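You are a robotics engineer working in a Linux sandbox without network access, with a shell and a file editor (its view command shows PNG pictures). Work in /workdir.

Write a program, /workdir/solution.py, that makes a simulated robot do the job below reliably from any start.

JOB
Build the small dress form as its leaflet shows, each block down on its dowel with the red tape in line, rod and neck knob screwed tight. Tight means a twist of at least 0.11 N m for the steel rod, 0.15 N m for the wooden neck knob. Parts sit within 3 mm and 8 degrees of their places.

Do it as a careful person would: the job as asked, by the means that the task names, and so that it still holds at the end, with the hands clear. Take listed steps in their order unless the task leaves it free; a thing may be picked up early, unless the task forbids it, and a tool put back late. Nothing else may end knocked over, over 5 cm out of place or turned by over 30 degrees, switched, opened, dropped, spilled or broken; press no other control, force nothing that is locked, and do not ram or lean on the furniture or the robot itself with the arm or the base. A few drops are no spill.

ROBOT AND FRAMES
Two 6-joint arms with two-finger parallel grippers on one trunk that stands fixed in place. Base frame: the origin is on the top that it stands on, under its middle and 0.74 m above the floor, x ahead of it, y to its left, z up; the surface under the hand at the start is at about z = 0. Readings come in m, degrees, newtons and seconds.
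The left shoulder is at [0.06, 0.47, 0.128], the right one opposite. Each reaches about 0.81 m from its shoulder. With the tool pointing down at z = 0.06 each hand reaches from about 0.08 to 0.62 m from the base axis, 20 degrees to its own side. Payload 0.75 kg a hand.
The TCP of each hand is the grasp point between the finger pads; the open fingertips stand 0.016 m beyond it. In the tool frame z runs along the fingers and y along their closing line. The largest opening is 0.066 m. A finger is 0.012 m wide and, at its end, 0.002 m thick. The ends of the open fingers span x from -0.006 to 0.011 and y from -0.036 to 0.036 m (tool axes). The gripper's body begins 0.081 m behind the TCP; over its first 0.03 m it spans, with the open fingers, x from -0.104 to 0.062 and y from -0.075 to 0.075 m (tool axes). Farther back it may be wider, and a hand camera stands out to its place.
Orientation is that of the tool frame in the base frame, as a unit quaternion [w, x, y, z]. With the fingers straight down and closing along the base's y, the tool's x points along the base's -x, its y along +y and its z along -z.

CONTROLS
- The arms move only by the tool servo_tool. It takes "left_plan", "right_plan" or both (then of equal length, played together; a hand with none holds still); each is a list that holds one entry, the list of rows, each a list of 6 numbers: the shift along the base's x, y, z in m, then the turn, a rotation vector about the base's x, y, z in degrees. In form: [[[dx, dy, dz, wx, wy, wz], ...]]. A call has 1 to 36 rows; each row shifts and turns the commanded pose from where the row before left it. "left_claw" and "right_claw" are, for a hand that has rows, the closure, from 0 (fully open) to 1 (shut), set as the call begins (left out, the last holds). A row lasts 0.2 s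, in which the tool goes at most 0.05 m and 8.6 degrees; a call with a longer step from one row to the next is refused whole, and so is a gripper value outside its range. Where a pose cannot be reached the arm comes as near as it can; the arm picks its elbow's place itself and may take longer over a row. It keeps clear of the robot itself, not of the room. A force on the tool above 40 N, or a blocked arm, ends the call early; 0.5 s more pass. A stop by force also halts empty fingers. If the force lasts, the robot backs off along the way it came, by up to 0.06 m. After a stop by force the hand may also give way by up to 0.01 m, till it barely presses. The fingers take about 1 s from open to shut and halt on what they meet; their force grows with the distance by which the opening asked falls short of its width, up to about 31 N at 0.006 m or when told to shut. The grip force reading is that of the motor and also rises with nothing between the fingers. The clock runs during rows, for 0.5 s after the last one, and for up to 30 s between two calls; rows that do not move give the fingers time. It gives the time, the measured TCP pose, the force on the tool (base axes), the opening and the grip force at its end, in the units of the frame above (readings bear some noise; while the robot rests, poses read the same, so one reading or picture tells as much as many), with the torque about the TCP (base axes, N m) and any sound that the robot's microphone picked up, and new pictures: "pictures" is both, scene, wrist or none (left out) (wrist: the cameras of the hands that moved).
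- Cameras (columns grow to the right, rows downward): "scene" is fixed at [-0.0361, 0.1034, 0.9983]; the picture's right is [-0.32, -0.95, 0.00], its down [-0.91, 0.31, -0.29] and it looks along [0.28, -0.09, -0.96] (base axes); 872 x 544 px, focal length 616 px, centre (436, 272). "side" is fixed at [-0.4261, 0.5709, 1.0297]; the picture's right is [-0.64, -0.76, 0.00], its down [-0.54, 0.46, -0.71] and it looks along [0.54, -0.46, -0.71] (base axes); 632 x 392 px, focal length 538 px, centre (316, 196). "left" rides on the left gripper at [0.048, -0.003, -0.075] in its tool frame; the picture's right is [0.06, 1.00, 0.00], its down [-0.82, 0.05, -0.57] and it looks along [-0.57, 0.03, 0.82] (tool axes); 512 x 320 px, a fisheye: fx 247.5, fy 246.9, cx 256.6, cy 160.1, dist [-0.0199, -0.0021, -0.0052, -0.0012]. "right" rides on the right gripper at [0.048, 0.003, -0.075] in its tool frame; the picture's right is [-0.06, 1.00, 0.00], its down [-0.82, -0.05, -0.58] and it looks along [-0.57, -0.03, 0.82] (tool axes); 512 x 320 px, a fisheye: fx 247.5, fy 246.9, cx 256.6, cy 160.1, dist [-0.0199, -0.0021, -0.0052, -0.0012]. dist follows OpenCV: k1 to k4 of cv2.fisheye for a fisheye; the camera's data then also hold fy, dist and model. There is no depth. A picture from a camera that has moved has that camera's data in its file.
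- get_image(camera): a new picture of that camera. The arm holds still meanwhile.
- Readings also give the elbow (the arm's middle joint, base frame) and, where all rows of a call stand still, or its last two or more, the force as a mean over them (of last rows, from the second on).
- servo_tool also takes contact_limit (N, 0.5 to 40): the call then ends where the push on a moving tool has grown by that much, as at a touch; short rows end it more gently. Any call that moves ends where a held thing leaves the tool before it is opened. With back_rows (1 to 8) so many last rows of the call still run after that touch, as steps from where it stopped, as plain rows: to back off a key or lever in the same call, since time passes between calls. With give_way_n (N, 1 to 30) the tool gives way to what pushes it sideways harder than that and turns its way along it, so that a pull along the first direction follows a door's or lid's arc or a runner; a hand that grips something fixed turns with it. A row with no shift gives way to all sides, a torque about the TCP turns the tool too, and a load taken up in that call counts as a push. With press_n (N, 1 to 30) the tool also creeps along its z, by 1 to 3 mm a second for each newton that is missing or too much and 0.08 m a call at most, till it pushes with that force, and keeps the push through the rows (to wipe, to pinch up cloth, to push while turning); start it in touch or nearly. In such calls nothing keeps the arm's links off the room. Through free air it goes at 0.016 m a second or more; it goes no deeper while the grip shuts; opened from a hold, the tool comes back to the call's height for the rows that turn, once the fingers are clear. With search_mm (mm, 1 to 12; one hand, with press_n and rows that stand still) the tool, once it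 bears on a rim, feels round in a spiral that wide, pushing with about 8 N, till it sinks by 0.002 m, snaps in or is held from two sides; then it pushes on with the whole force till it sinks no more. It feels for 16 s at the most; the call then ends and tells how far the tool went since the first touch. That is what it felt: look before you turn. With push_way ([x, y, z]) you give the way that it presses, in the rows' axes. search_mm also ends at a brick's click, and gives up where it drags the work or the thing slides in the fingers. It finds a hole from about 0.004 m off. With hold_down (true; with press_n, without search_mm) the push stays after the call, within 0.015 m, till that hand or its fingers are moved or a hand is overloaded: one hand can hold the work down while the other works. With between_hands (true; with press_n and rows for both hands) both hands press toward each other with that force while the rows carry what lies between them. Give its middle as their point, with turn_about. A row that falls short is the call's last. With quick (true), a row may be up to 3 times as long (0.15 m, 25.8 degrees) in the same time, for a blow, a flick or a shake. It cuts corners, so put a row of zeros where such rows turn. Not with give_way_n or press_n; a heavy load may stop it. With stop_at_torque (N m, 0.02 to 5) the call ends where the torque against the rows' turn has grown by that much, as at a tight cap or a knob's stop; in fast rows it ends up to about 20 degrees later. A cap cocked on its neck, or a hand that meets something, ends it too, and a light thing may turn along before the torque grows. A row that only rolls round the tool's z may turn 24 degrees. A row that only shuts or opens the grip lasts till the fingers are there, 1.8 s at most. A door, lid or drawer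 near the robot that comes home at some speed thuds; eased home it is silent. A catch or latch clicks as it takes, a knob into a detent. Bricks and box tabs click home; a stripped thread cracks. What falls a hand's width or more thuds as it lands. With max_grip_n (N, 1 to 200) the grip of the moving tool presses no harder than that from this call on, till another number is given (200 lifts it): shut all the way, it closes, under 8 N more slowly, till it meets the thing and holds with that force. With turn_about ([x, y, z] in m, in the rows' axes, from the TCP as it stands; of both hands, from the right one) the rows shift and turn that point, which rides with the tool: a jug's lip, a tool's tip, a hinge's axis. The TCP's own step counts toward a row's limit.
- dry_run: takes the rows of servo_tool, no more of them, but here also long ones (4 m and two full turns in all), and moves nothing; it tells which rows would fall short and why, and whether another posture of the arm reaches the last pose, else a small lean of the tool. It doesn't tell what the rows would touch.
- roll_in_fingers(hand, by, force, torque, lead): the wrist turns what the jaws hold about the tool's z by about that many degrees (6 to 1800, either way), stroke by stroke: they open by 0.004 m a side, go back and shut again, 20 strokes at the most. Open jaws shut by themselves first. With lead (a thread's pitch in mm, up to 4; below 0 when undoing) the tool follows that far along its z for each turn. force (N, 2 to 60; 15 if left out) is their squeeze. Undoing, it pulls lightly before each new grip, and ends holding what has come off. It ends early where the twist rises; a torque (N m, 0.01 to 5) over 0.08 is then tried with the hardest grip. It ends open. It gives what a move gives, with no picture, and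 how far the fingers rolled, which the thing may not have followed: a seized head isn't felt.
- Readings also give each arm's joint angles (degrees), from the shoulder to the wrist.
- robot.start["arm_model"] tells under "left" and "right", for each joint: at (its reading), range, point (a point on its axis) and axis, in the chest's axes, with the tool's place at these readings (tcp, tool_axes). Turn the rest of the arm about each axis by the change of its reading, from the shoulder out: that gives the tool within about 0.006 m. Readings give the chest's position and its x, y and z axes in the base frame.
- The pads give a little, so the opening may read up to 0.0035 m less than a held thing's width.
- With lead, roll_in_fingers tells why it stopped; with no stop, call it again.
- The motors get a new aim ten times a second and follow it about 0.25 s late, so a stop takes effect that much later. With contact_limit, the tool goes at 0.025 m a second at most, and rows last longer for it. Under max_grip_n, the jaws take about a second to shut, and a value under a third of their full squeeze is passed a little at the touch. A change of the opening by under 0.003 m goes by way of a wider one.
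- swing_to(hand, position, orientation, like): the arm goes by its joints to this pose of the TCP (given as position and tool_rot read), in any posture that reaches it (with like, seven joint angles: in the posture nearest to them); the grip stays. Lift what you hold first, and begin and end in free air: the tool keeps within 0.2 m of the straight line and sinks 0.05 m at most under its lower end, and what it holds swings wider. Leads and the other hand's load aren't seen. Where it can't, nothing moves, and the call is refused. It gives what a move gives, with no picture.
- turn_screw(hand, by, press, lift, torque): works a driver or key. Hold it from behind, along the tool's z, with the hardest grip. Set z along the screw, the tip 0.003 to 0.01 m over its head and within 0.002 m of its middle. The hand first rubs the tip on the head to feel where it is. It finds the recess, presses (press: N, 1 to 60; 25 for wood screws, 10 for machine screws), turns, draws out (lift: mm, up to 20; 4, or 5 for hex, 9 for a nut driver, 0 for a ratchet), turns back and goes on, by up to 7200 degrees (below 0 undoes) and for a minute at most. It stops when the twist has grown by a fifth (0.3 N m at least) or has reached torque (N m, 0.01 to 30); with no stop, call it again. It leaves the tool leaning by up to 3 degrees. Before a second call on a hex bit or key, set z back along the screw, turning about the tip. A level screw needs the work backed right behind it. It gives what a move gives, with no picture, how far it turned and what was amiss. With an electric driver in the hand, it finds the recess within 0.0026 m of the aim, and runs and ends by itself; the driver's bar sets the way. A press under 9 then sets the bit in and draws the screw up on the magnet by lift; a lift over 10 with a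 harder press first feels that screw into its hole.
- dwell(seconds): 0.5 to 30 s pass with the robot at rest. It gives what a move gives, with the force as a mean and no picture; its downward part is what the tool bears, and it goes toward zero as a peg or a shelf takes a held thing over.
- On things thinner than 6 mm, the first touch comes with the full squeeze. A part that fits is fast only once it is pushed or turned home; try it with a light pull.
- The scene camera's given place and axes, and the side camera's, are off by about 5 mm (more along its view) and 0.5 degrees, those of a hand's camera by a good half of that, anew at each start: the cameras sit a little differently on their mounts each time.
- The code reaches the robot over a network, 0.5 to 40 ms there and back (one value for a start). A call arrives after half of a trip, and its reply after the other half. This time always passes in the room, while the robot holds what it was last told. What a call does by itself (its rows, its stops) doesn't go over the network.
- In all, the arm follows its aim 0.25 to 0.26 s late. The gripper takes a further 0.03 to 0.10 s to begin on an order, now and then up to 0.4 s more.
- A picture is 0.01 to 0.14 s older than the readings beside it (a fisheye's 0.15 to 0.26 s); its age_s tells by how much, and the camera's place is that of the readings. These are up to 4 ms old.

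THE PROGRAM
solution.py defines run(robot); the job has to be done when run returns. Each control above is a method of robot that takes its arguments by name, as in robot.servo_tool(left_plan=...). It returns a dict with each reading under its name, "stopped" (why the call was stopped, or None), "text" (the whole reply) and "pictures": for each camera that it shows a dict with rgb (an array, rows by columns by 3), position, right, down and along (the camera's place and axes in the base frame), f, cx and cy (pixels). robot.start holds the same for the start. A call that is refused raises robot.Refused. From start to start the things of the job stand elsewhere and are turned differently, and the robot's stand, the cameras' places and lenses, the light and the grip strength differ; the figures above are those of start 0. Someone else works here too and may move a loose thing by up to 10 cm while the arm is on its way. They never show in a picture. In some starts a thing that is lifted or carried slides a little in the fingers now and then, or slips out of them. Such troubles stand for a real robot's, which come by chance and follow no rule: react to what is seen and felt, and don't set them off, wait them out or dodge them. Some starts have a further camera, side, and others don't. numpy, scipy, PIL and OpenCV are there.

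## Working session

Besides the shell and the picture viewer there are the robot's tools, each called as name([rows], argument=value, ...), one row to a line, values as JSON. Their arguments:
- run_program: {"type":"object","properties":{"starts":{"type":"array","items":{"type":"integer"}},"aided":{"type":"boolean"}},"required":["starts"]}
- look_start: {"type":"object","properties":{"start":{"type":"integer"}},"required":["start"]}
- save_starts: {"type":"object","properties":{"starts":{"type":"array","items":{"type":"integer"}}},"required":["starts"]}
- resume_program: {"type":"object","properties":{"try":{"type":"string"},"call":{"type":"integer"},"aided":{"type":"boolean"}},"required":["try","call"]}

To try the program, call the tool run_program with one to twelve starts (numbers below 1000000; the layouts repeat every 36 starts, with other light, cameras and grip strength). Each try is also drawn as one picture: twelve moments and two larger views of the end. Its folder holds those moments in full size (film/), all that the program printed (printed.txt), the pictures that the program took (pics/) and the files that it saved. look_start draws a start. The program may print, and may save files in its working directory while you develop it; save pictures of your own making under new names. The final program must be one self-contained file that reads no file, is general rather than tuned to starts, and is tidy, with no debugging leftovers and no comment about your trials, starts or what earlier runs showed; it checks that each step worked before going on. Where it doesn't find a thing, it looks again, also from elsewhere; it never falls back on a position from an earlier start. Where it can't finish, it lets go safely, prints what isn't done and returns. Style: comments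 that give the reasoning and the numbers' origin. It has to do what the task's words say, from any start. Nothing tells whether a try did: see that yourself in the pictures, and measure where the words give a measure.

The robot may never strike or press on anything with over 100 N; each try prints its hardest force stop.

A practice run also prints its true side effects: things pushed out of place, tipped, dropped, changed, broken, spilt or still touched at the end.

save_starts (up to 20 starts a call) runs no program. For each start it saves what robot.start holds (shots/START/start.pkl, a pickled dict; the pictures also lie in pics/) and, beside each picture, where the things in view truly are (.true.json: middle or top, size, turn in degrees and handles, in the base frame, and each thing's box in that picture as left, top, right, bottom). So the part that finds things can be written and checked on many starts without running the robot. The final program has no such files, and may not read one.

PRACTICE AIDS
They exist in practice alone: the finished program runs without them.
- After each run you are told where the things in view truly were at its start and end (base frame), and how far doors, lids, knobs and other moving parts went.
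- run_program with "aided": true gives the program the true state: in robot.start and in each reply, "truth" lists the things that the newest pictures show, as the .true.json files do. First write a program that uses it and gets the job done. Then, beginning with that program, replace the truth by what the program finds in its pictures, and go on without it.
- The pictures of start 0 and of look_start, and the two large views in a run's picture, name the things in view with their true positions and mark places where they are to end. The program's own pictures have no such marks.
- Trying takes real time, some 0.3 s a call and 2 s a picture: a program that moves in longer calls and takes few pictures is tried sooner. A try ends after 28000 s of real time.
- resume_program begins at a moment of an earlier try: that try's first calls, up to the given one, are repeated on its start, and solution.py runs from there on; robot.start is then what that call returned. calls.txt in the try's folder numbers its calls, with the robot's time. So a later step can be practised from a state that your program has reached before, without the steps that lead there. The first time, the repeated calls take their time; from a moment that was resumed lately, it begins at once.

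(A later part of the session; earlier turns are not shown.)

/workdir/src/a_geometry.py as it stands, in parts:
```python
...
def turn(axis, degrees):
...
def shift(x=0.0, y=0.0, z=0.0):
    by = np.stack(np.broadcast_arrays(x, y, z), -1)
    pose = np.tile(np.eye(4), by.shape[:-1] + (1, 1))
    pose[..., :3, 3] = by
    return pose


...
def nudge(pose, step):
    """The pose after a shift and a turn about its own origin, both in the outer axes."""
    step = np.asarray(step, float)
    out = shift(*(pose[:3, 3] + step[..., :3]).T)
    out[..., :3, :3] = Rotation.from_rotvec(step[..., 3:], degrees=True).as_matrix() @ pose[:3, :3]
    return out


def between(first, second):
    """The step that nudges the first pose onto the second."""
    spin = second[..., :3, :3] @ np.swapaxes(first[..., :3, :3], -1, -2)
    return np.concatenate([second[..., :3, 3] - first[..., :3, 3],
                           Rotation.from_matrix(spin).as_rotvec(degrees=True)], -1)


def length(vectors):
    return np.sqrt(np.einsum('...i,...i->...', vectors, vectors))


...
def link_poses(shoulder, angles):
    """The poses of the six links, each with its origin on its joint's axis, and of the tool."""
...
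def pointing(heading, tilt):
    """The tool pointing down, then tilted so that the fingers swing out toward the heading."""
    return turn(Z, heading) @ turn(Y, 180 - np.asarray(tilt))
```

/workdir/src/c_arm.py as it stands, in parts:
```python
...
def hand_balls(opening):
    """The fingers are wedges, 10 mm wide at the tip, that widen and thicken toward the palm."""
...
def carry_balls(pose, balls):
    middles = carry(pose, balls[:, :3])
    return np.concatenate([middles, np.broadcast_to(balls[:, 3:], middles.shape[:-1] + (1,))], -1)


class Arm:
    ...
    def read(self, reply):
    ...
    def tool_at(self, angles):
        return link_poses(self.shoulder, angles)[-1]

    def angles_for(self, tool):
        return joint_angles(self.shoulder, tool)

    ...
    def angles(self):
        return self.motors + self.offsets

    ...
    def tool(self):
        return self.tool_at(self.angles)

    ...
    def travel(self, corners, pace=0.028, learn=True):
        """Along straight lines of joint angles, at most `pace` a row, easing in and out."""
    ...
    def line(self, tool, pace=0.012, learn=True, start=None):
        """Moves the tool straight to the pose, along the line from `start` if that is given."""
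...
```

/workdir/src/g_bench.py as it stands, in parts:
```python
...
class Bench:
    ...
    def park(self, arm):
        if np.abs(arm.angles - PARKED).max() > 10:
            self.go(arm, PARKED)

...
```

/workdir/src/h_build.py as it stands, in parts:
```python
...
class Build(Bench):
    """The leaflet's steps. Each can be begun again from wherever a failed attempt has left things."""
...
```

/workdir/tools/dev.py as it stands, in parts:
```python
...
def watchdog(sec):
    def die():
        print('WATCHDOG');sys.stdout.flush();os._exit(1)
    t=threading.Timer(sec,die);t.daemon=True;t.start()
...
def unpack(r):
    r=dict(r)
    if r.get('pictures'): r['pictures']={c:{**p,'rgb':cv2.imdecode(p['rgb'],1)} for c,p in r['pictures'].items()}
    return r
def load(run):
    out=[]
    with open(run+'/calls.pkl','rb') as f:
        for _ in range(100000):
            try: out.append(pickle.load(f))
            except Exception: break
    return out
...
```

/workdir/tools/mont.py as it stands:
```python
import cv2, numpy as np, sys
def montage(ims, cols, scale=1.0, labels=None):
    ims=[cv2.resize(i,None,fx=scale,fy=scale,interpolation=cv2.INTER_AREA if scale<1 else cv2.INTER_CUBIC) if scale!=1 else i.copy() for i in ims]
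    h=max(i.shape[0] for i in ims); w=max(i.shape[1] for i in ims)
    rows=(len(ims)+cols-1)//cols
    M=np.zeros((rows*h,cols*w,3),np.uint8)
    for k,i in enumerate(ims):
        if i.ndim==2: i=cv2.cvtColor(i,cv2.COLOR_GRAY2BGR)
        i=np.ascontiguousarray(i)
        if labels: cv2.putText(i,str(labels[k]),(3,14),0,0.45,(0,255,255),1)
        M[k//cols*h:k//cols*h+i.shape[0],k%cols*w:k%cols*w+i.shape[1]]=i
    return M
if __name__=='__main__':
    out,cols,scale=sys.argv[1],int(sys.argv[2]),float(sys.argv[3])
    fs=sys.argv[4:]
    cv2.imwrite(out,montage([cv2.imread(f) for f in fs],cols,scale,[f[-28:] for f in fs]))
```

```bash
cd /workdir; f(){ grep -v "refit\|register\|settle\|swing 0\|^ *File\|^ *~~\|Traceback\|B.persist\|raise " runs/020_start$1/out.txt | sed 's/  */ /g' | cut -c1-170; }; f 3 | grep -v rolled | tail -n +10
```

```text
 gripped rod 0.0092 0.01 [ 0.8 -0.2 -0.4 0.1 0. -0. ]
 hold rod [0.6, 0.27, 0.45, 0.25, 0.27] [ 1.9 -1.2 0.1 -0.1 -0.7 -0. ] vs truth [-1.8 0.6 4.3] yaw -0 tilt 1/1
 steer [-3.4 3.1 7. 0.6 0.4 0.3] [-0.6, 0.7, 2.0] 0.04
 fetch rod left 0.0 [ 80.8 103. -0.6] None
 gripped rod 0.0095 0.01 [ 0.6 0.9 0.9 0. -0.1 -0.2]
 hold rod [0.55, 0.12, 0.21, 0.07, 0.1] [ 0.9 0.9 2.8 0.7 -0.2 0. ] vs truth [-1.2 -1.1 0.4] yaw -0 tilt 1/0
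 steer [-0.1 -3.5 9.8 -1.5 -0.2 0.1] [-0.4, -1.6, 8.5] 0.01
 down [ -0.7 2.9 249.9] q6 -149.0 [-0.4, -1.6, 8.5] [0.12, 0.05, 0.01] 0.0095 true [0. 2.] z 0.034 yaw -164.0 tilt 1 rod -164.0 foot 165.0 0
 steer [-0.9 0.7 2.8 -0.2 0.1 -0.4] [-1.2, 3.2, -4.1] -0.01
 hold rod [0.53, 0.13, 0.18, 0.07, 0.15] [ 0.6 -1.2 0. -0.1 -0. 0. ] vs truth [-0.2 -0.9 0.2] yaw -0 tilt 0/1
 steer [ 1.1 -5. 9.6 -1.3 -0.4 -0.2] [1.2, -3.2, 8.5] -0.05
 down [ -0.4 1.5 249.7] q6 -149.0 [1.2, -3.2, 8.5] [0.15, 0.03, -0.05] 0.0095 true [0. 0.] z 0.034 yaw -168.0 tilt 1 rod -168.0 foot 165.0 0
 steer [-0.2 -0.8 1.4 -0.4 -0.1 -0.3] [-1.5, 4.4, -4.2] -0.03
 hold rod [0.57, 0.12, 0.19, 0.08, 0.18] [ 0.9 4.2 1. 0.7 -0.4 0. ] vs truth [-0.5 -0. 0.9] yaw -0 tilt 1/0
 hold rod [0.59, 0.13, 0.19, 0.08, 0.16] [-0.1 -0.8 -0.1 -0.6 0.1 -0. ] vs truth [-0.3 0.9 0.5] yaw -0 tilt 1/1
 steer [-0.7 0.6 5.3 -0.1 -0. -0. ] [0.0, 0.9, 4.1] -0.03
 down [ -0.8 -0.4 244.7] q6 -149.0 [0.0, 0.9, 4.1] [0.16, -0.03, -0.03] 0.0095 true [0. 0.] z 0.03 yaw -164.0 tilt 0 rod -164.0 foot 165.0 0
 steer [-1.8 6.1 -9.7 1.7 0.5 0.2] [-1.6, 6.0, -14.7] -0.08
 steer [-0.1 0.1 0.1 0. 0. 0.3] [0.4, -2.5, 2.8] 0.06
 stroke [ 0.5 -1.8 241. ] q6 159.0 [-0.6, 2.8, 0.1] [0.13, -0.02, 0.01] 0.0091 true [0. 0.] z 0.027 yaw -75.0 tilt 0 rod -75.0 foot 164.0 0
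 stroke [ -1.8 1.1 239.9] q6 160.0 [2.5, -1.0, -0.3] [-0.04, -0.11, 0.03] 0.0092 true [0. 0.] z 0.026 yaw -33.0 tilt 0 rod -33.0 foot 164.0 0
 stroke [ -0.5 -0.4 240.7] q6 159.0 [-3.6, 6.2, 0.0] [0.17, -0.03, 0.02] 0.0093 true [1. 0.] z 0.025 yaw 9.0 tilt 0 rod 9.0 foot 164.0 0
 stroke [ -0.8 0.3 240.1] q6 159.0 [-0.6, -0.8, -0.8] [-0.12, -0.02, 0.07] 0.0096 true [0. 0.] z 0.024 yaw 51.0 tilt 0 rod 51.0 foot 164.0 0
 stroke [ -1.9 0.6 239.3] q6 159.0 [-0.5, 1.1, 0.7] [-0.02, 0.03, 0.08] 0.0092 true [0. 0.] z 0.023 yaw 93.0 tilt 0 rod 93.0 foot 164.0 0
 stroke [ -0.7 -0.7 241. ] q6 160.0 [-1.4, 0.1, 0.5] [-0.03, -0.01, 0.11] 0.0095 true [0. 0.] z 0.022 yaw -151.0 tilt 0 rod -151.0 foot 164.0 0
 stroke [ -1.1 -0. 240.4] q6 160.0 [-1.3, 0.0, 0.6] [0.11, -0.04, 0.1] 0.0095 true [0. 0.] z 0.022 yaw -151.0 tilt 0 rod -151.0 foot 164.0 0
== fit_rod rod call 302 sim 534 real 786 cpu 51 rss 239
 swing 1 [-0.6 -0.6 -0.7 -0.1 0.5 0.4] [ 6. -3.2 39. ] q6 -121.0 [2.3, 2.3, 1.9] [0.11, 0.04, 0.21] 0.0246 true [0. 0.] z 0.022 yaw -156.0 tilt 0 rod -156.0 foot 164.0 0
 swing 1 [-0.6 -0.7 -0.8 0. 0.5 0.9] [ 5.7 -3.9 38.8] q6 -123.0 [2.2, -1.5, 4.1] [0.04, -0.06, 0.27] 0.0246 true [0. 0.] z 0.022 yaw -161.0 tilt 0 rod -161.0 foot 164.0 0
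 swing 1 [-0.7 -0.6 -1. 0.4 0.3 0.7] [ 5.1 -4.4 38.7] q6 -126.0 [2.7, -0.4, 3.0] [0.01, 0.06, 0.48] 0.0249 true [0. 0.] z 0.022 yaw -165.0 tilt 0 rod -165.0 foot 164.0 0
 swing 1 [-1.3 -0.3 -1. 0. -0.1 0.6] [ 4.1 -4.7 38.7] q6 -127.0 [3.1, 1.2, 1.2] [0.04, 0.01, 0.33] 0.0254 true [0. 0.] z 0.022 yaw -165.0 tilt 0 rod -165.0 foot 164.0 0
 swing 1 [-2. 0.7 -1. 0. 0.2 0.7] [ 2.9 -4.3 38.7] q6 -130.0 [1.4, 2.3, 1.3] [0.07, -0.05, 0.24] 0.0255 true [0. 0.] z 0.022 yaw -165.0 tilt 0 rod -165.0 foot 164.0 0
 swing 1 [-2.2 1.6 -1.2 -0.1 0.3 0.5] [ 2.2 -3.9 38.5] q6 -132.0 [1.5, 1.7, -0.3] [0.01, 0.08, 0.01] 0.0254 true [0. 0.] z 0.022 yaw -165.0 tilt 0 rod -165.0 foot 164.0 0
== tighten_rod rod call 340 sim 577 real 852 cpu 55 rss 239
 fetch riser right 55.0 [ 153. -115.5 0. ] None
 gripped riser 0.0339 0.038 [ 0.4 -0. 0.2 0.1 0.1 -0.2]
 [351] servo_tool: stopped in row 17 (right hand): the held thing left the tool; the commanded pose is now the measured one ['heard: thud', 'stopped in row 17 (right hand
riser, attempt 1: the right arm stopped: stopped in row 17 (right hand): the held thing left the tool; the commanded pose is now the measured one
 fetch riser right 55.0 [107.3 -13.9 -1. ] None
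 gripped riser 0.0342 0.038 [-0.6 -0.5 -0.5 -0.2 0.2 -0.3]
 hold riser [0.54, 0.53, 0.25, 0.17, 0.24] [ 3.3 0. -3.8 6.4 3.2 -0. ] vs truth [ 1.1 -0.8 -1.2] yaw 0 tilt 7/7
 hold riser [0.57, 0.28, 0.24, 0.17, 0.22] [-0.4 0.4 2. -0.2 -0.1 -0. ] vs truth [0.5 0. 0.9] yaw 0 tilt 0/0
 hold riser [0.6, 0.59, 0.5, 0.3, 0.52] [ 0.6 0.3 0.6 -0.7 0.8 0. ] vs truth [1.5 0. 1.2] yaw 0 tilt 1/0
 steer [-0.1 1.2 -3.4 -0.1 0.2 0.1] [2.3, 5.2, 2.1] 0.02
 steer [ 1.1 0.1 -2.9 -0.1 0.4 -0.3] [1.9, 3.4, 0.9] -0.01
 steer [ 3.2 0.6 7.6 0.8 -0.1 -0.6] [1.4, -3.4, 2.4] 0.02
 steer [ 2.6 0.5 9.9 1.3 -0.4 -0.8] [3.5, 3.3, 2.8] 0.02
 steer [ 2.7 0.2 8.6 0.9 -0.1 -0.6] [-1.3, -3.6, 2.5] -0.03
 steer [ 3. -0.3 6.1 0.6 -0. -0.7] [2.5, 0.7, 2.0] 0.08
 seated riser [ 0.9 0.5 3.7 -0. -0. -6. ] vs truth [0.9 1.5 2.7] yaw 0 tilt 0/0
== thread riser call 423 sim 702 real 1010 cpu 62 rss 239
 fetch hip block left 0.0 [298.6 160. 10.1] (array([300., 30., 0.]), np.float64(0.0))
 gripped hip block 0.0547 0.05632 [-0.6 0.5 -1. 0.2 0.4 -0. ]
 hold hip block [0.69, 0.36, 0.7, 0.32, 0.22] [ 2.6 -0.5 0.4 -0. -1. -0.4] vs truth [ 2.4 -0.8 1.5] yaw -1 tilt 1/0
 steer [ 1.9 0.7 4.2 -0.2 -0.3 0.4] [0.9, 0.1, -0.2] -0.02
 fetch hip block left 55.0 [301.7 31.3 0.6] None
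 gripped hip block 0.0547 0.05632 [ 0.7 0.2 -0.8 0.2 0. 0.5]
 hold hip block [0.5, 0.35, 0.4, 0.18, 0.23] [ 2.8 0. 0.6 -0.9 0.4 2.2] vs truth [ 2. -0.8 1.2] yaw 2 tilt 1/0
 steer [ 0.5 -1.3 -1.8 0. 0.2 -0.2] [1.9, -3.1, 0.4] 0.0
 steer [ 0.7 -1.1 1.3 0.1 0.3 -0. ] [2.5, -2.2, 0.5] 0.0
 steer [ 1.8 -1. 5.6 -0.2 -0.1 -0. ] [0.9, 1.3, 1.2] -0.03
 steer [ 1.8 -1.1 5.1 -0.4 -0.2 0. ] [2.5, 0.9, 2.0] -0.02
 seated hip block [ 0.6 0.7 -2.4 -0. -0. -2.3] vs truth [ 1.6 -0.3 -3.4] yaw -0 tilt 0/0
== thread hip block call 477 sim 777 real 1111 cpu 66 rss 239
 fetch high hip block left -20.0 [203. 309.2 11.4] (array([300., 48., 0.]), np.float64(0.0))
 gripped high hip block 0.0504 0.04806 [ 1.3 0.7 1.2 0. -0.2 0. ]
 hold high hip block [0.78, 0.55, 0.78, 0.47, 0.24] [ 0.4 0.3 0.1 -0.1 -0.1 -0.4] vs truth [ 1.6 -1.7 1.8] yaw -0 tilt 0/1
 steer [ 1.1 -0.2 4.5 0.3 0. 0.3] [-0.6, 0.2, 6.2] 0.02
 fetch high hip block left 55.0 [300.9 48. 1.2] None
 gripped high hip block 0.0498 0.04806 [-0.8 1.2 -1.2 0.3 0.2 0.2]
 hold high hip block [0.8, 0.8, 0.8, 0.26, 0.57] [ 3. -0.8 -0. -1.2 -1.5 0. ] vs truth [ 0.8 -1.9 7.4] yaw -0 tilt 2/2
 steer [ 0.5 -1.1 -1.9 0. 0.4 0. ] [2.2, -1.6, 0.6] -0.06
 steer [ 0.1 -0.1 -2.5 0.4 0.5 0. ] [1.8, -2.1, 0.1] -0.02
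 steer [ 0.5 -0.2 1.2 -0.4 -0.1 0.5] [1.8, -0.7, 2.2] -0.01
 steer [ 0.4 -0.4 11. -0.9 0.6 0.6] [1.2, 6.6, 13.0] 0.0
 steer [ 0.5 -0.4 11.1 -1. 0.5 0.2] [2.1, 3.1, 9.8] -0.15
 steer [ 0.5 -0.3 11. -0.9 0.8 0.8] [-0.8, 5.9, 10.3] 0.1
 steer [ 0.4 -0.5 11.1 -1.2 0.5 0.4] [2.9, 3.6, 9.5] -0.11
 steer [ 0.5 -0.6 11.1 -1.1 0.8 0.7] [-0.7, 5.5, 9.2] 0.13
 seated high hip block [ -1. 1.9 4. -0. -0. -10.7] vs truth [0. 0.9 3. ] yaw -1 tilt 0/0
== thread high hip block call 531 sim 850 real 1226 cpu 68 rss 239
 fetch waist block left 55.0 [ 97.4 270. 7. ] None
 gripped waist block 0.0425 0.0422 [ 0.5 -0.4 0. 0.2 0.1 0.1]
 hold waist block [0.42, 0.3, 0.29, 0.2, 0.24] [ 2.6 -1.1 -0.6 -2.6 2.1 7. ] vs truth [ 3. -2. -0.4] yaw 7 tilt 3/0
 steer [ 1.5 -2.7 -2.5 0.3 0.6 0.1] [2.7, -3.5, 1.2] -0.02
 steer [-0.2 -2.8 -0.5 0.2 0.7 -0.3] [1.5, -2.6, 0.3] 0.02
 steer [-0.1 -2.3 4.1 -0.3 0. 0.2] [1.8, -0.2, 3.0] -0.01
 steer [-0.3 -3.2 6.9 -0.7 0.9 -0.2] [1.9, -1.0, 10.2] 0.0
 seated waist block [ 1.5 0.4 8.3 0. -0. -6.5] vs truth [ 1.5 0.4 -0.2] yaw 1 tilt 0/2
== thread waist block call 560 sim 886 real 1293 cpu 70 rss 239
 fetch bust block left 55.0 [323.1 316.8 13. ] None
 gripped bust block 0.053 0.057 [-0.2 -1.1 -0.6 -0. -0. -0.1]
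 hold bust block [0.44, 0.3, 0.39, 0.22, 0.24] [ 0.9 1.1 -0.1 0.2 -0.6 -1.9] vs truth [ 4.8 1.6 -1.4] yaw 1 tilt 1/2
 steer [ 0.5 -0.4 8.9 -1.6 -0.3 0.5] [3.8, -3.6, 7.7] 0.04
 hold bust block [0.49, 0.41, 0.28, 0.1, 0.13] [-6.8 1. 0.2 -0. 2.4 -0.4] vs truth [-1.2 2.2 -1. ] yaw 0 tilt 2/2
 hold bust block [0.35, 0.32, 0.26, 0.14, 0.13] [-0.3 0.6 0.8 1.7 0.7 -0.9] vs truth [-0.9 2. -0.2] yaw -1 tilt 2/0
 steer [ 2.5 -2. 0.1 0. -0.3 0.2] [3.2, -2.6, 1.6] -0.04
 steer [ 0.6 -0.6 1.6 -0.2 -0.1 0. ] [2.3, -2.6, 1.2] -0.04
 steer [-0.4 -1.2 12. -1. -0.2 0.2] [1.2, 1.2, 9.3] -0.02
 steer [ 0.3 -1.1 10.8 -1. -0.2 0.3] [1.8, 0.7, 8.5] 0.02
 steer [ 0.4 -1.6 10.5 -1. -0.2 -0.3] [2.0, 1.6, 6.0] -0.1
 steer [ 0.2 -1.3 10.5 -1.3 0.1 0.4] [-2.4, 1.3, 6.9] 0.13
 steer [ 0.6 -1.4 10.5 -1.3 -0.4 -0.5] [2.0, -0.5, 5.8] -0.18
 steer [ 0.5 -1.1 10.4 -1.2 -0.3 0.8] [-1.3, 1.5, 3.4] 0.11
 seated bust block [ 0.6 -1.4 10.3 0. -0. -11. ] vs truth [0.6 1.6 1.8] yaw -2 tilt 0/2
== thread bust block call 620 sim 968 real 1435 cpu 74 rss 239
 fetch shoulder block left 55.0 [148.7 176.5 11.3] None
 gripped shoulder block 0.0424 0.037725 [-1.1 0.2 0.1 -0.1 0.2 0.3]
 hold shoulder block [0.52, 0.45, 0.3, 0.19, 0.14] [ 0.8 0.4 -2.3 -0.6 -0. -0.7] vs truth [ 0.2 1.3 -1.4] yaw -0 tilt 1/1
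 steer [ 1.5 -1.7 -0.1 -0. -0.1 0.1] [3.3, -4.2, 1.2] -0.04
 steer [ 0.7 -0.6 0.4 -0.1 -0. 0. ] [2.6, -2.7, 2.1] -0.03
 steer [ 0.9 -0.4 2.3 -0.2 -0.1 -0.3] [1.8, -0.7, 2.3] -0.04
 steer [ 0.7 -0.7 9.8 -1. -0.1 -0. ] [2.7, 0.1, 9.6] -0.05
 steer [ 0.8 -0.8 9.8 -1.1 -0.1 -0.4] [2.2, 0.6, 5.8] -0.09
 steer [ 0.8 -0.8 9.9 -0.9 -0.2 0.3] [-1.5, 3.4, 5.0] 0.09
 steer [ 0.6 -0.7 9.6 -1.3 0.1 -0.4] [3.9, 0.9, 7.0] -0.1
 steer [ 0.7 -0.2 10. -1.3 0. 0.5] [-1.2, 2.9, 5.4] 0.07
 seated shoulder block [ -0.6 2.1 5.1 0. -0. -11.2] vs truth [-0.6 3.1 -3.9] yaw -1 tilt 0/1
== thread shoulder block call 655 sim 1027 real 1528 cpu 76 rss 239
 fetch neck piece right 55.0 [ 77.1 -281.2 -3. ] None
 [658] servo_tool: None ["right hand out of reach, approached as far as the arm can: row 25 (row 25: the arm would meet the robot's body; short by 0.006 m and 4.0 degrees
neck piece, attempt 1: the right arm stopped: out of reach
 fetch neck piece right 55.0 [ 77.1 -281.2 -3. ] None
 [660] servo_tool: None ["right hand out of reach, approached as far as the arm can: row 1 (row 1: the arm would meet the robot's body; short by 0.005 m and 3.0 degrees)"
neck piece, attempt 2: the right arm stopped: out of reach
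ph.Hopeless: six attempts failed
```

```bash
cd /workdir/tools; cat > t_x.py <<'EOF'
from ph import *
for s,n in((9,245),(0,362),(3,658)):
    C=load(f'/workdir/runs/020_start{s}')
    class RB: start=unpack(C[0][2])
    a=Arm(RB,'right');a.read(C[n-1][2]);aim=a.tool
    print(s,C[n][2]['text'].split('\n')[0][:300] , [l for l in C[n][2]['text'].split('\n') if 'reach' in l])
    rows=C[n][1]['right_plan'][0]
    for k,row in enumerate(rows):
        aim=nudge(aim,row)
        if k>len(rows)-5: print(k+1,a.angles_for(aim))
    a.read(C[n][2]);print(a.motors,a.tool[:3,3]*1e3)
EOF
timeout 200 python t_x.py; cd ..; python tools/mont.py v/a.jpg 2 1 $(ls runs/020_start3/snap*waist* runs/020_start3/snap*high* | sed -n '2,5p') $(ls runs/020_start9/snap*bust* | head -1) $(ls runs/020_start9/snap*riser* | head -1); ls runs/020_start3/snap*
```

```text
9 t: 410.9 ["right hand out of reach, approached as far as the arm can: row 27 (row 27: the arm would meet the robot's body; short by 0.005 m and 4.0 degrees)"]
33 [ 62.9  -5.9 139.2 -12.1  84.6  60.8]
34 [ 64.1  -6.4 139.5 -14.8  84.7  67.5]
35 [ 65.3  -6.8 139.8 -17.6  84.9  74.2]
36 [ 66.6  -7.3 140.1 -20.2  85.   80.7]
[ 54.4  -2.  135.3   5.6  86.5  14.5] [ 125.8 -344.8   71.4]
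0 t: 576.7 ["right hand out of reach, approached as far as the arm can: row 18 (row 18: the arm would meet the robot's body; short by 0.005 m and 2.0 degrees)"]
17 [ -26.7   -8.3  147.5   34.6   69.6 -129.7]
18 [ -28.7   -6.9  149.7   37.4   71.6 -138.5]
19 [ -30.6   -5.4  152.    40.1   73.5 -147.3]
20 [ -31.6   -4.6  153.1   41.5   74.5 -151.6]
[ -28.9   -8.6  148.7   36.3   73.  -135. ] [ 225.  -431.8   60. ]
3 t: 1045.1 ["right hand out of reach, approached as far as the arm can: row 25 (row 25: the arm would meet the robot's body; short by 0.006 m and 4.0 degrees)"]
24 [135.9  -5.  149.7 -37.4  66.3 138.7]
25 [143.5  -3.6 151.8 -39.7  67.8 146.4]
26 [151.2  -2.2 153.8 -42.   69.3 154.2]
27 [155.   -1.5 154.8 -43.1  70.1 158. ]
[139.4  -5.2 149.9 -38.2  68.7 141.5] [  37.7 -299.3   43.7]
runs/020_start3/snap0145_rod.jpg
runs/020_start3/snap0177_rod.jpg
runs/020_start3/snap0199_rod.jpg
runs/020_start3/snap0220_rod.jpg
runs/020_start3/snap0233_rod.jpg
runs/020_start3/snap0391_riser.jpg
runs/020_start3/snap0397_riser.jpg
runs/020_start3/snap0404_riser.jpg
runs/020_start3/snap0423_riser.jpg
runs/020_start3/snap0440_hip_bl.jpg
runs/020_start3/snap0465_hip_bl.jpg
runs/020_start3/snap0477_hip_bl.jpg
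runs/020_start3/snap0490_high_h.jpg
runs/020_start3/snap0515_high_h.jpg
runs/020_start3/snap0531_high_h.jpg
runs/020_start3/snap0547_waist_.jpg
runs/020_start3/snap0560_waist_.jpg
runs/020_start3/snap0578_bust_b.jpg
runs/020_start3/snap0593_bust_b.jpg
runs/020_start3/snap0603_bust_b.jpg
runs/020_start3/snap0620_bust_b.jpg
runs/020_start3/snap0638_should.jpg
runs/020_start3/snap0655_should.jpg
```

View /workdir/v/a.jpg

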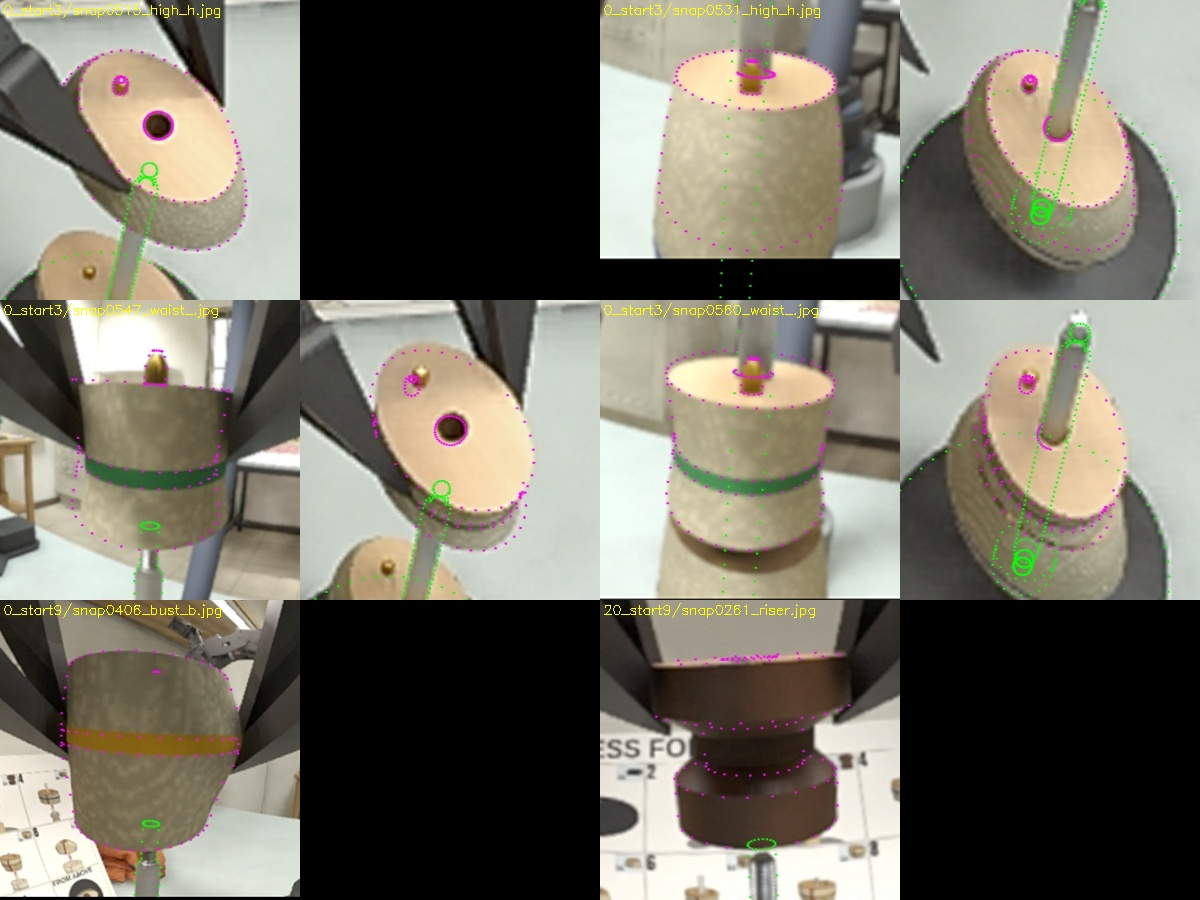

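```bash
cd /workdir; cat > tools/t_fric.py <<'EOF'
from ph import *
from scipy.optimize import least_squares
np.set_printoptions(precision=2)
G=[]
for run in sorted(glob.glob('/workdir/runs/020_start*')):
  C=load(run)
  class RB: start=unpack(C[0][2])
  for h in('left','right'):
    a=Arm(RB,h);aim=shift(*a.aim[:3,3])@turn(Y,180);D=[];prev=a.motors
    for name,k,r in C[1:]:
        if name=='servo_tool' and h+'_plan' in k:
            if r.get('stopped') or 'out of reach' in r['text']: break
            P=[aim]
            for row in k[h+'_plan'][0]: aim=nudge(aim,row);P.append(aim)
            a.read(r);q=a.angles_for(np.array(P));dq=q[-1]-q[max(-3,-len(q))]
            if np.abs(dq).max()>.01 and r[h+'_grip_force']<8: D.append((aim,a.motors,dq,a.motors-prev,q[-1]-q[-2]))
            prev=a.motors
    A,M,DQ,DM,V=(np.array(x) for x in zip(*D))
    sag=a.sag(M);ok=(np.abs(DM)>.15)&(DM*DQ>0)&(np.abs(DQ)>.3)
    s=least_squares(lambda p:(np.nan_to_num(M-a.angles_for(shift(*p/1e3)@A)-sag+np.sign(DQ)*[.3,.5,.5,.18,.14,.27])*ok).ravel(),np.zeros(3),loss='soft_l1',f_scale=.2)
    E=M-a.angles_for(shift(*s.x/1e3)@A)-sag;G.append((E,sag,DQ,ok,V))
    L=np.where(ok,-E*np.sign(DQ),np.nan)
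    print(run[-6:],h[0],len(E),s.x,'lag',np.nanmedian(L,0),'sd',np.nanmedian(np.abs(L-np.nanmedian(L,0)),0)*1.5)
E,S,DQ,ok,V=(np.vstack(x) for x in zip(*G))
for j in range(6):
    m=ok[:,j]&np.isfinite(E[:,j]);sg=np.sign(DQ[m,j]);F=np.c_[-sg,-sg*np.abs(S[m,j]),-V[m,j],S[m,j],np.ones(m.sum())]
    s=least_squares(lambda p:F@p-E[m,j],np.zeros(5),loss='soft_l1',f_scale=.1)
    print(j+1,m.sum(),'const,load,speed,sag,off',s.x,'res',np.median(np.abs(s.fun)).round(2)*1.5,'sag range',np.percentile(S[m,j],[5,50,95]))
EOF
cd tools && timeout 500 python t_fric.py
```

```text
start0 l 42 [ 0.13  0.09 -0.53] lag [0.24 0.74 0.52 0.22 0.22 0.28] sd [0.12 0.17 0.3  0.27 0.23 0.25]
start0 r 57 [ 0.75  0.23 -2.35] lag [0.22 0.63 0.47 0.15 0.06 0.28] sd [0.11 0.22 0.26 0.2  0.16 0.39]
start1 l 23 [0.43 0.91 0.03] lag [0.3  0.63 0.44 0.17 0.08 0.38] sd [0.15 0.23 0.13 0.28 0.19 0.2 ]
start1 r 54 [ 1.32 -0.41 -1.58] lag [0.3  0.64 0.45 0.27 0.1  0.1 ] sd [0.16 0.2  0.3  0.17 0.24 0.67]
start3 l 92 [ 1.85 -0.34 -0.32] lag [0.3  0.56 0.49 0.17 0.11 0.42] sd [0.19 0.27 0.33 0.22 0.29 0.3 ]
start3 r 59 [ 1.9   0.89 -1.04] lag [0.28 0.63 0.58 0.25 0.14 0.5 ] sd [0.25 0.33 0.53 0.25 0.48 0.39]
start8 l 18 [ 0.43  0.2  -1.67] lag [0.41 0.5  0.42 0.21 0.02 0.33] sd [0.2  0.16 0.18 0.18 0.28 0.61]
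start8 r 39 [ 0.33  0.29 -0.58] lag [0.25 0.66 0.62 0.33 0.1  0.43] sd [0.08 0.21 0.21 0.2  0.19 0.55]
start9 l 48 [ 1.35 -0.32 -2.64] lag [0.27 0.59 0.49 0.22 0.12 0.13] sd [0.19 0.26 0.32 0.3  0.27 0.52]
start9 r 48 [ 1.26 -0.01 -0.02] lag [0.29 0.54 0.48 0.28 0.17 0.17] sd [0.19 0.21 0.21 0.12 0.35 0.47]
1 281 const,load,speed,sag,off [ 0.26 -1.71  0.02 -0.    0.01] res 0.18 sag range [0. 0. 0.]
2 314 const,load,speed,sag,off [ 0.34  0.33  0.01 -0.04  0.08] res 0.195 sag range [-0.1   0.9   1.49]
3 354 const,load,speed,sag,off [ 0.41  0.06  0.06 -0.06  0.04] res 0.30000000000000004 sag range [0.27 0.44 0.58]
4 276 const,load,speed,sag,off [0.06 0.3  0.09 0.03 0.  ] res 0.24 sag range [-0.41  0.01  0.41]
5 356 const,load,speed,sag,off [ 0.03  0.06  0.08 -0.41  0.05] res 0.22499999999999998 sag range [-0.38  0.06  0.49]
6 348 const,load,speed,sag,off [  0.32 -25.05  -0.     0.     0.01] res 0.43499999999999994 sag range [0. 0. 0.]
```

```bash
cd /workdir; cat > tools/t_fric.py <<'EOF'
from ph import *
from scipy.optimize import least_squares
np.set_printoptions(precision=2)
G=[]
def drop(a,M):
    def pts(q):
        L=link_poses(a.shoulder,q);return np.stack([L[2][...,2,3],L[3][...,2,3],L[6][...,2,3],L[6][...,2,0]*.1],-1)
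    return -(pts(M[:,None]+.01*np.eye(6))-pts(M)[:,None])/np.radians(.01)
for run in sorted(glob.glob('/workdir/runs/020_start*')):
  C=load(run)
  class RB: start=unpack(C[0][2])
  for h in('left','right'):
    a=Arm(RB,h);aim=shift(*a.tool[:3,3])@turn(Y,180);D=[];m0=prev=a.motors
    for i,(name,k,r) in enumerate(C[:-1]):
        if name=='servo_tool' and h+'_plan' in k:
            if r.get('stopped') or 'out of reach' in r['text']: break
            P=[aim]
            for row in k[h+'_plan'][0]: aim=nudge(aim,row);P.append(aim)
            rest=C[i+1][0]=='dwell'
            a.read(C[i+1][2] if rest else r);q=a.angles_for(np.array(P));dq=q[-1]-q[max(-3,-len(q))]
            if np.abs(dq).max()>.01 and r[h+'_grip_force']<8: D.append((aim,a.motors,dq,a.motors-prev,(q[-1]-q[-2])*(not rest)))
            prev=a.motors
    A,M,DQ,DM,V=(np.array(x) for x in zip(*D))
    G.append((a,A,M,np.sign(DQ),V,(np.abs(DM)>.15)&(DM*DQ>0)&(np.abs(DQ)>.3),drop(a,M),m0))
def sagm(p,f): return np.r_[0,p[:4],0]*(f@np.r_[p[4],p[5],1,p[6]])
def res(p):
    out=[]
    for i,(a,A,M,S,V,ok,f,_) in enumerate(G):
        g=sagm(p,f)
        out.append(np.where(ok,M-a.angles_for(shift(*p[20+3*i:23+3*i]/1e3)@A)-g+S*(p[7:13]+p[13]*np.abs(g))+V*p[14:20],np.nan))
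    return np.vstack(out)
p0=np.r_[1,1,2,2,2,1,0,np.zeros(13+3*len(G))]
s=least_squares(lambda p:np.nan_to_num(res(p)).ravel(),p0,loss='soft_l1',f_scale=.1);p=s.x
print('soft',p[:4],'mass',p[4:7],'fric',p[7:13],p[13],'speed',p[14:20]);print(np.nanmedian(np.abs(res(p)),0)*1.5)
for i,g in enumerate(G):
    a,m0=g[0],g[-1];q=a.tool_at(m0-sagm(p,drop(a,m0[None]))[0])
    print(p[20+3*i:23+3*i],'pred',between(a.tool_at(m0),q)[:3]*1e3,'left over',between(q,turn(Y,180))[3:])
# newtons per unit of mass
C=load('/workdir/runs/020_start9')
for n in range(130,175):
    r=C[n][2]
    if 'right_contact_force' in r and r['right_contact_force'][2]<-15:
        a=G[-1][0];a.read(r);print(n,r['right_contact_force'],r['right_moment'],a.motors,np.r_[0,p[:4],0]*drop(a,a.motors[None])[0,:,2])
        aim=shift(*(a.tool_at(G[-1][-1])[:3,3]+p[-3:]/1e3))@turn(Y,180)
        for name,k,_ in C[:n+1]:
            for row in k.get('right_plan',[[]])[0]: aim=nudge(aim,row)
        print(a.motors-a.angles_for(aim)-sagm(p,drop(a,a.motors[None]))[0])
EOF
cd tools && timeout 500 python t_fric.py
```

```text
soft [0.81 0.78 2.54 1.6 ] mass [ 2.35  1.14 -0.27] fric [0.24 0.29 0.26 0.05 0.04 0.28] 0.3682387248463202 speed [ 0.03  0.01  0.04  0.06  0.06 -0.  ]
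[0.17 0.18 0.28 0.23 0.24 0.47]
[-0.91  0.8   6.6 ] pred [-0.72  1.1   7.9 ] left over [0.04 0.1  0.19]
[-0.25 -0.86  9.97] pred [-0.66 -1.2  12.78] left over [-0.24  0.24 -0.37]
[-0.46  1.74  5.74] pred [-0.49  0.81  6.31] left over [0.04 0.01 0.05]
[ 0.32 -1.45 10.71] pred [-0.65 -1.19 12.73] left over [-0.35  0.3  -0.53]
[ 1.24 -0.2   6.5 ] pred [-0.21  0.2   7.62] left over [0.01 0.06 0.13]
[ 0.54 -1.18 10.46] pred [-1.01 -2.22 11.94] left over [-0.4   0.16 -0.35]
[-0.49  0.81  8.97] pred [-0.35  0.74 11.05] left over [0.28 0.15 0.43]
[-0.4  -0.33  9.92] pred [-0.33 -0.71 10.97] left over [-0.37  0.23  0.19]
[ 0.14  1.88 11.78] pred [-0.89  2.17 14.55] left over [0.43 0.19 0.45]
[ 0.56 -0.16  5.62] pred [-0.26 -0.38  6.2 ] left over [-0.04  0.12 -0.29]
153 [-0.6, -4.1, -17.5] [0.01, 0.01, 0.0] [ 72.11  -2.73  89.51  -1.2   92.62 161.5 ] [-0.    0.28  0.24  0.01  0.   -0.  ]
[ 0.19  0.8   1.61  0.07  0.11 -0.14]
```

```bash
cd /workdir; cp solution.py tools/driver.py; cat > solution.py <<'EOF'
import os; os.environ['OMP_NUM_THREADS']=os.environ['OPENBLAS_NUM_THREADS']='1'
import sys; sys.path.insert(0,'/workdir/tools')
from ph import *
def run(robot):
    watchdog(330);B=Build(robot);t0=time.time();out=[]
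    for arm in sorted(B.arms, key=lambda arm: -abs(arm.tool[Y, 3])):
        waist = arm.angles[0]
        arm.travel([arm.angles_for(shift(*arm.tool[:2, 3], 0.355) @ pointing(waist, 40) @ turn(Z, waist))]);B.park(arm)
    rg=np.random.default_rng(int(abs(robot.start['left_position'][1])*1e4));a=B.arms[1];a.travel([[0,-20,110,0,60,0]]);q0=a.angles
    for i in range(900):
        if time.time()-t0>200: break
        Q=rg.uniform(JOINT_LOW,JOINT_HIGH,(3000,6));Q[:,0]=rg.uniform(-30,130,3000);T=a.tool_at(Q)[:,:3,3]
        near=(length((T-a.shoulder)[:,:2])<.13) if i%3 else (length(T[:,:2])<.08)
        q=Q[near&(T[:,2]>.01)&(T[:,2]<.4)][0]
        path=q0+(q-q0)*np.r_[0,np.linspace(.08,.5,6),np.linspace(.52,1,30)][:,None];P=a.tool_at(path);P[0]=a.aim
        try: out.append((path[1:],robot.dry_run(right_plan=[between(P[:-1],P[1:]).tolist()])['text']))
        except robot.Refused as e: pass
    pickle.dump(out,open('dry.pkl','wb'));print(len(out))
EOF
```

```text
(no output)
```

run_program(starts=[9], aided=true)

```text
start 9: the program ran to its end; ended at 20 s after 386 calls; force stops 0; side effects: none; picture: runs/021_start9/film.png
truly, at the start (base frame, m): dress form foot middle [0.172, -0.137, 0.017], turned -90.0 degrees; turned wooden riser middle [0.269, -0.402, 0.028], turned -35.0 degrees; hip block middle [0.324, 0.06, 0.035], turned -84.0 degrees; high hip block middle [0.096, 0.114, 0.028], turned 136.0 degrees; waist block middle [0.326, -0.065, 0.022], turned -92.0 degrees; bust block middle [0.33, 0.197, 0.039], turned -81.0 degrees; shoulder block middle [0.214, 0.145, 0.031], turned -77.0 degrees; neck piece middle [0.055, -0.223, 0.009], turned 175.0 degrees; steel rod middle [0.326, -0.393, 0.149], turned 89.0 degrees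; wooden neck knob middle [0.313, -0.144, 0.015], turned 125.0 degrees; block board middle [0.238, 0.119, 0.006], turned -90.0 degrees; dress form leaflet middle [0.475, -0.145, 0.133], turned -90.0 degrees; stem board middle [0.257, -0.341, 0.012], turned -91.0 degrees; green t-shirt middle [0.483, 0.204, 0.029], its own corners (two of the hem, then the upper outer ends) [[0.503, 0.252, 0.002], [0.497, 0.186, 0.001], [0.503, 0.118, 0.001], [0.445, 0.269, 0.001]], the middle of its top edge [0.468, 0.149, 0.022], 20% lying open; thread stand base middle [0.375, -0.145, 0.638], turned -90.0 degrees; orange t-shirt middle [0.494, -0.493, 0.029], its own corners (two of the hem, then the upper outer ends) [[0.474, -0.541, 0.002], [0.479, -0.476, 0.001], [0.473, -0.408, 0.001], [0.531, -0.559, 0.001]], the middle of its top edge [0.508, -0.439, 0.022], 20% lying open
truly, at the end (base frame, m): dress form foot middle [0.172, -0.137, 0.017], turned -90.0 degrees; turned wooden riser middle [0.269, -0.402, 0.028], turned -35.0 degrees; hip block middle [0.324, 0.06, 0.035], turned -84.0 degrees; high hip block middle [0.096, 0.114, 0.028], turned 136.0 degrees; waist block middle [0.326, -0.065, 0.022], turned -92.0 degrees; bust block middle [0.33, 0.197, 0.039], turned -81.0 degrees; shoulder block middle [0.214, 0.145, 0.031], turned -77.0 degrees; neck piece middle [0.055, -0.223, 0.009], turned 175.0 degrees; steel rod middle [0.326, -0.393, 0.149], turned 89.0 degrees; wooden neck knob middle [0.313, -0.144, 0.015], turned 125.0 degrees; orange t-shirt middle [0.494, -0.493, 0.029], its own corners (two of the hem, then the upper outer ends) [[0.474, -0.541, 0.002], [0.479, -0.476, 0.001], [0.473, -0.408, 0.001], [0.531, -0.559, 0.001]], the middle of its top edge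 [0.508, -0.439, 0.022], 20% lying open; stem board middle [0.257, -0.341, 0.012], turned -91.0 degrees; purple shorts middle [0.314, 0.484, 0.022], its own corners (two of the hem, then the upper outer ends) [[0.291, 0.428, 0.002], [0.297, 0.537, 0.001], [0.32, 0.531, 0.015], [0.342, 0.524, 0.001]], the middle of its top edge [0.299, 0.57, 0.024], 29% lying open; dress form leaflet middle [0.475, -0.145, 0.133], turned -90.0 degrees; folded blue t-shirt middle [0.455, -0.465, 0.63], turned -91.0 degrees; folded brown shorts middle [0.432, 0.181, 0.627], turned -91.0 degrees
381
```

```bash
cd /workdir; cp tools/driver.py solution.py; cd tools; cat > t_x.py <<'EOF'
from ph import *
import re
D=pickle.load(open('/workdir/runs/021_start9/dry.pkl','rb'))
print(D[1][1][:500]);print(D[3][1][:300])
sh=np.array([.06,-.47,.128]);hb=hand_balls(.066)
im=np.full((560,1300,3),255,np.uint8);rows=[]
for path,t in D:
    m=re.search(r"row (\d+): ([^;]*)",t)
    if m: rows.append((m.group(2),int(m.group(1))))
import collections;print(collections.Counter(r[0] for r in rows))
EOF
timeout 100 python t_x.py
```

```text
right hand would fall short: row 13, 14, 15, 16, 17, 18, 19, 20, 21, 22, 23, 24, 25, 26, 27, 28, 29, 30, 31, 32, 33, 34, 35, 36 (row 13: the arm would meet the robot's body; short by 0.007 m and 4.0 degrees; no clear posture reaches the last pose from here)
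every row is in reach
Counter({"the arm would meet the robot's body": 237})
```

```bash
cd /workdir/tools; cat > t_x.py <<'EOF'
from ph import *
import re
D=pickle.load(open('/workdir/runs/021_start9/dry.pkl','rb'))
sh=np.array([.06,-.47,.128]);hb=hand_balls(.066)
im=np.full((620,1300,3),255,np.uint8);S=1000
def pt(r,z,o): return (int(o+r*S),int(600-z*S))
free=[];hit=[]
for path,t in D:
    m=re.search(r"row (\d+): ([^;]*)",t);k=int(m.group(1))-1 if m else 38
    free+=list(path[4:k-2]);hit+=[path[k-1]] if m else []
for Q,col in((free,(170,170,170)),(hit,(0,0,255))):
    T=link_poses(sh,np.array(Q))[-1]
    for t in T:
        for o,c in((10,sh),(660,np.zeros(3))):
            if length(t[:2,3]-c[:2])>.24: continue
            for oo,z in((0,0),(300,-.1)):
                p=(t@shift(z=z))[:3,3];cv2.circle(im,pt(length(p[:2]-c[:2]),p[2],o+oo),1 if col[0] else 2,col,-1)
for o in(10,310,660,960):
    for r in(0,.1,.2): cv2.line(im,pt(r,0,o),pt(r,.6,o),(255,0,0) if r==0 else (255,200,200))
for z in np.arange(0,.6,.1): cv2.line(im,pt(0,z,0),pt(1.3,z,0),(255,200,200))
cv2.imwrite('/workdir/v/a.png',im);pickle.dump((np.array(free),np.array(hit)),open('/workdir/v/self.pkl','wb'))
EOF
timeout 100 python t_x.py
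```

```text
(no output)
```

View /workdir/v/a.png

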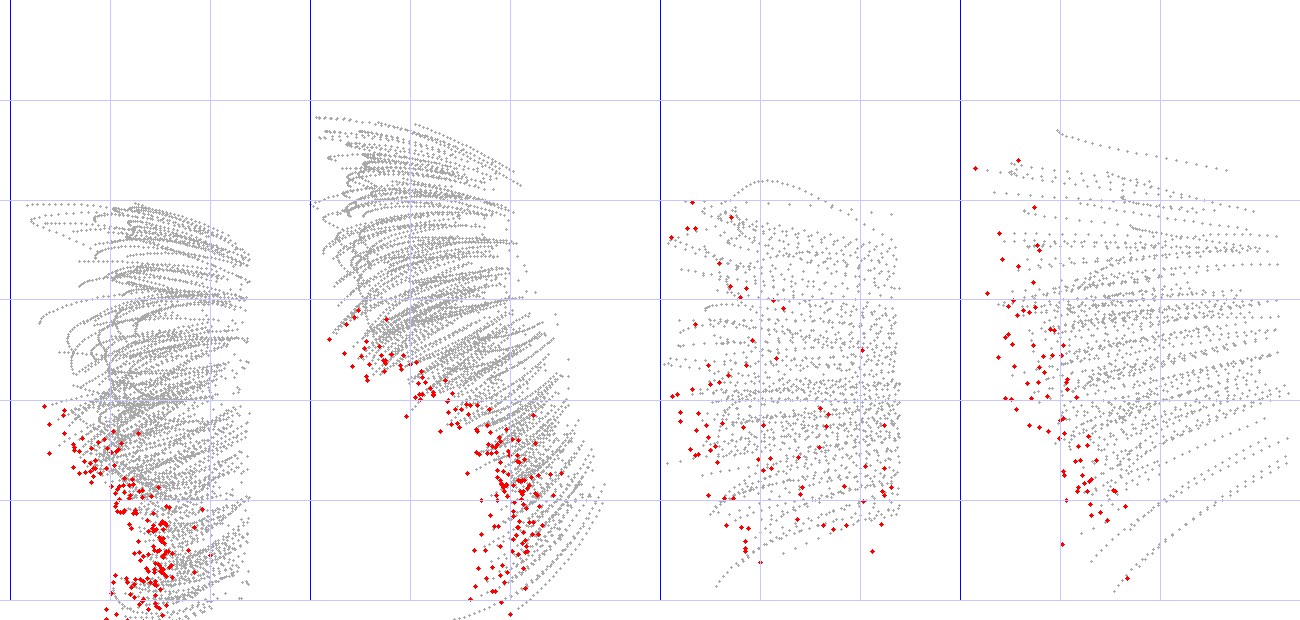

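```bash
cd /workdir/tools; cat > t_x.py <<'EOF'
from ph import *
free,hit=pickle.load(open('/workdir/v/self.pkl','rb'));sh=np.array([.06,-.47,.128])
TF,TH=(link_poses(sh,q)[-1] for q in(free,hit));own=length((TH[:,:3,3]-sh)[:,:2])<.25
real=link_poses(sh,np.array([[54.4,-2,135.3,5.6,86.5,14.5],[-28.9,-8.6,148.7,36.3,73,-135],[139.4,-5.2,149.9,-38.2,68.7,141.5]]))[-1]
for op in(.066,.0):
  hb=hand_balls(op)
  def d(T,c):
    b=carry_balls(T,hb);return (length(b[...,:3]-c)-b[...,3]).min(-1)*1e3
  best=sorted((np.diff(np.percentile(d(TH[own],(.06+dx,-.47+dy,z)),[10,95]))[0],dx,dy,z) for z in np.arange(0,.1,.01) for dx in(-.01,0,.01) for dy in(-.02,-.01,0,.01))[:2]
  for _,dx,dy,z in best:
    c=(.06+dx,-.47+dy,z);print(op,dx,dy,z,np.percentile(d(TH[own],c),[5,25,50,75,90,97,100]),np.percentile(d(TF,c),[0,.5,2]),d(real,c))
hb=hand_balls(.066);b=carry_balls(TH[~own],hb)
m=(length(b[...,:2])-b[...,3]);k=m.argmin(1);r=np.arange(len(k))
print(sorted((int(z*1e3),int(x*1e3)) for z,x in zip(b[r,k,2],m[r,k])))
EOF
timeout 100 python t_x.py
```

```text
0.066 0 0 0.05 [ 84.7 102.  111.2 117.8 122.7 145.8 167.8] [ 68.7  97.9 109.9] [117.2 114.7 112. ]
0.066 -0.01 -0.02 0.03 [102.5 119.3 127.7 136.9 146.2 157.3 185.8] [ 70.7 116.  131.8] [142.6 130.9 130.8]
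0.0 0.01 0 0.05 [ 92.9 107.  121.3 130.7 137.3 149.8 178.6] [ 87.8 105.8 117.9] [122.  113.4 119.6]
0.0 0 0 0.04 [ 99.5 113.5 126.7 138.8 145.4 157.  186.3] [ 94.2 114.  125.2] [127.7 126.8 118. ]
[(43, 48), (49, 50), (50, 50), (52, 26), (61, 50), (73, 45), (74, 30), (83, 26), (90, 16), (97, 47), (104, 10), (104, 30), (104, 46), (108, -1), (108, 20), (110, 53), (114, 31), (118, 27), (125, -3), (130, 40), (140, 32), (142, -2), (142, 18), (145, 15), (150, 6), (160, 38), (161, 4), (163, 3), (167, -2), (169, 8), (171, 9), (177, 6), (179, 21), (181, 5), (182, -14), (187, 15), (197, 2), (197, 13), (199, 13), (203, -11), (206, 5), (215, 0), (216, -13), (219, -13), (221, -1), (231, 0), (232, -4), (235, 15), (236, 31), (239, 1), (239, 12), (244, -18), (246, -10), (250, 1), (251, 19), (252, 0), (259, -20), (278, -30), (278, 8), (299, 0), (300, -2), (305, 0), (311, -8), (322, 6), (336, -7), (336, -2), (342, 1), (345, -2), (355, -13), (358, -17), (378, 3), (389, -12), (457, -10), (513, -5)]
```

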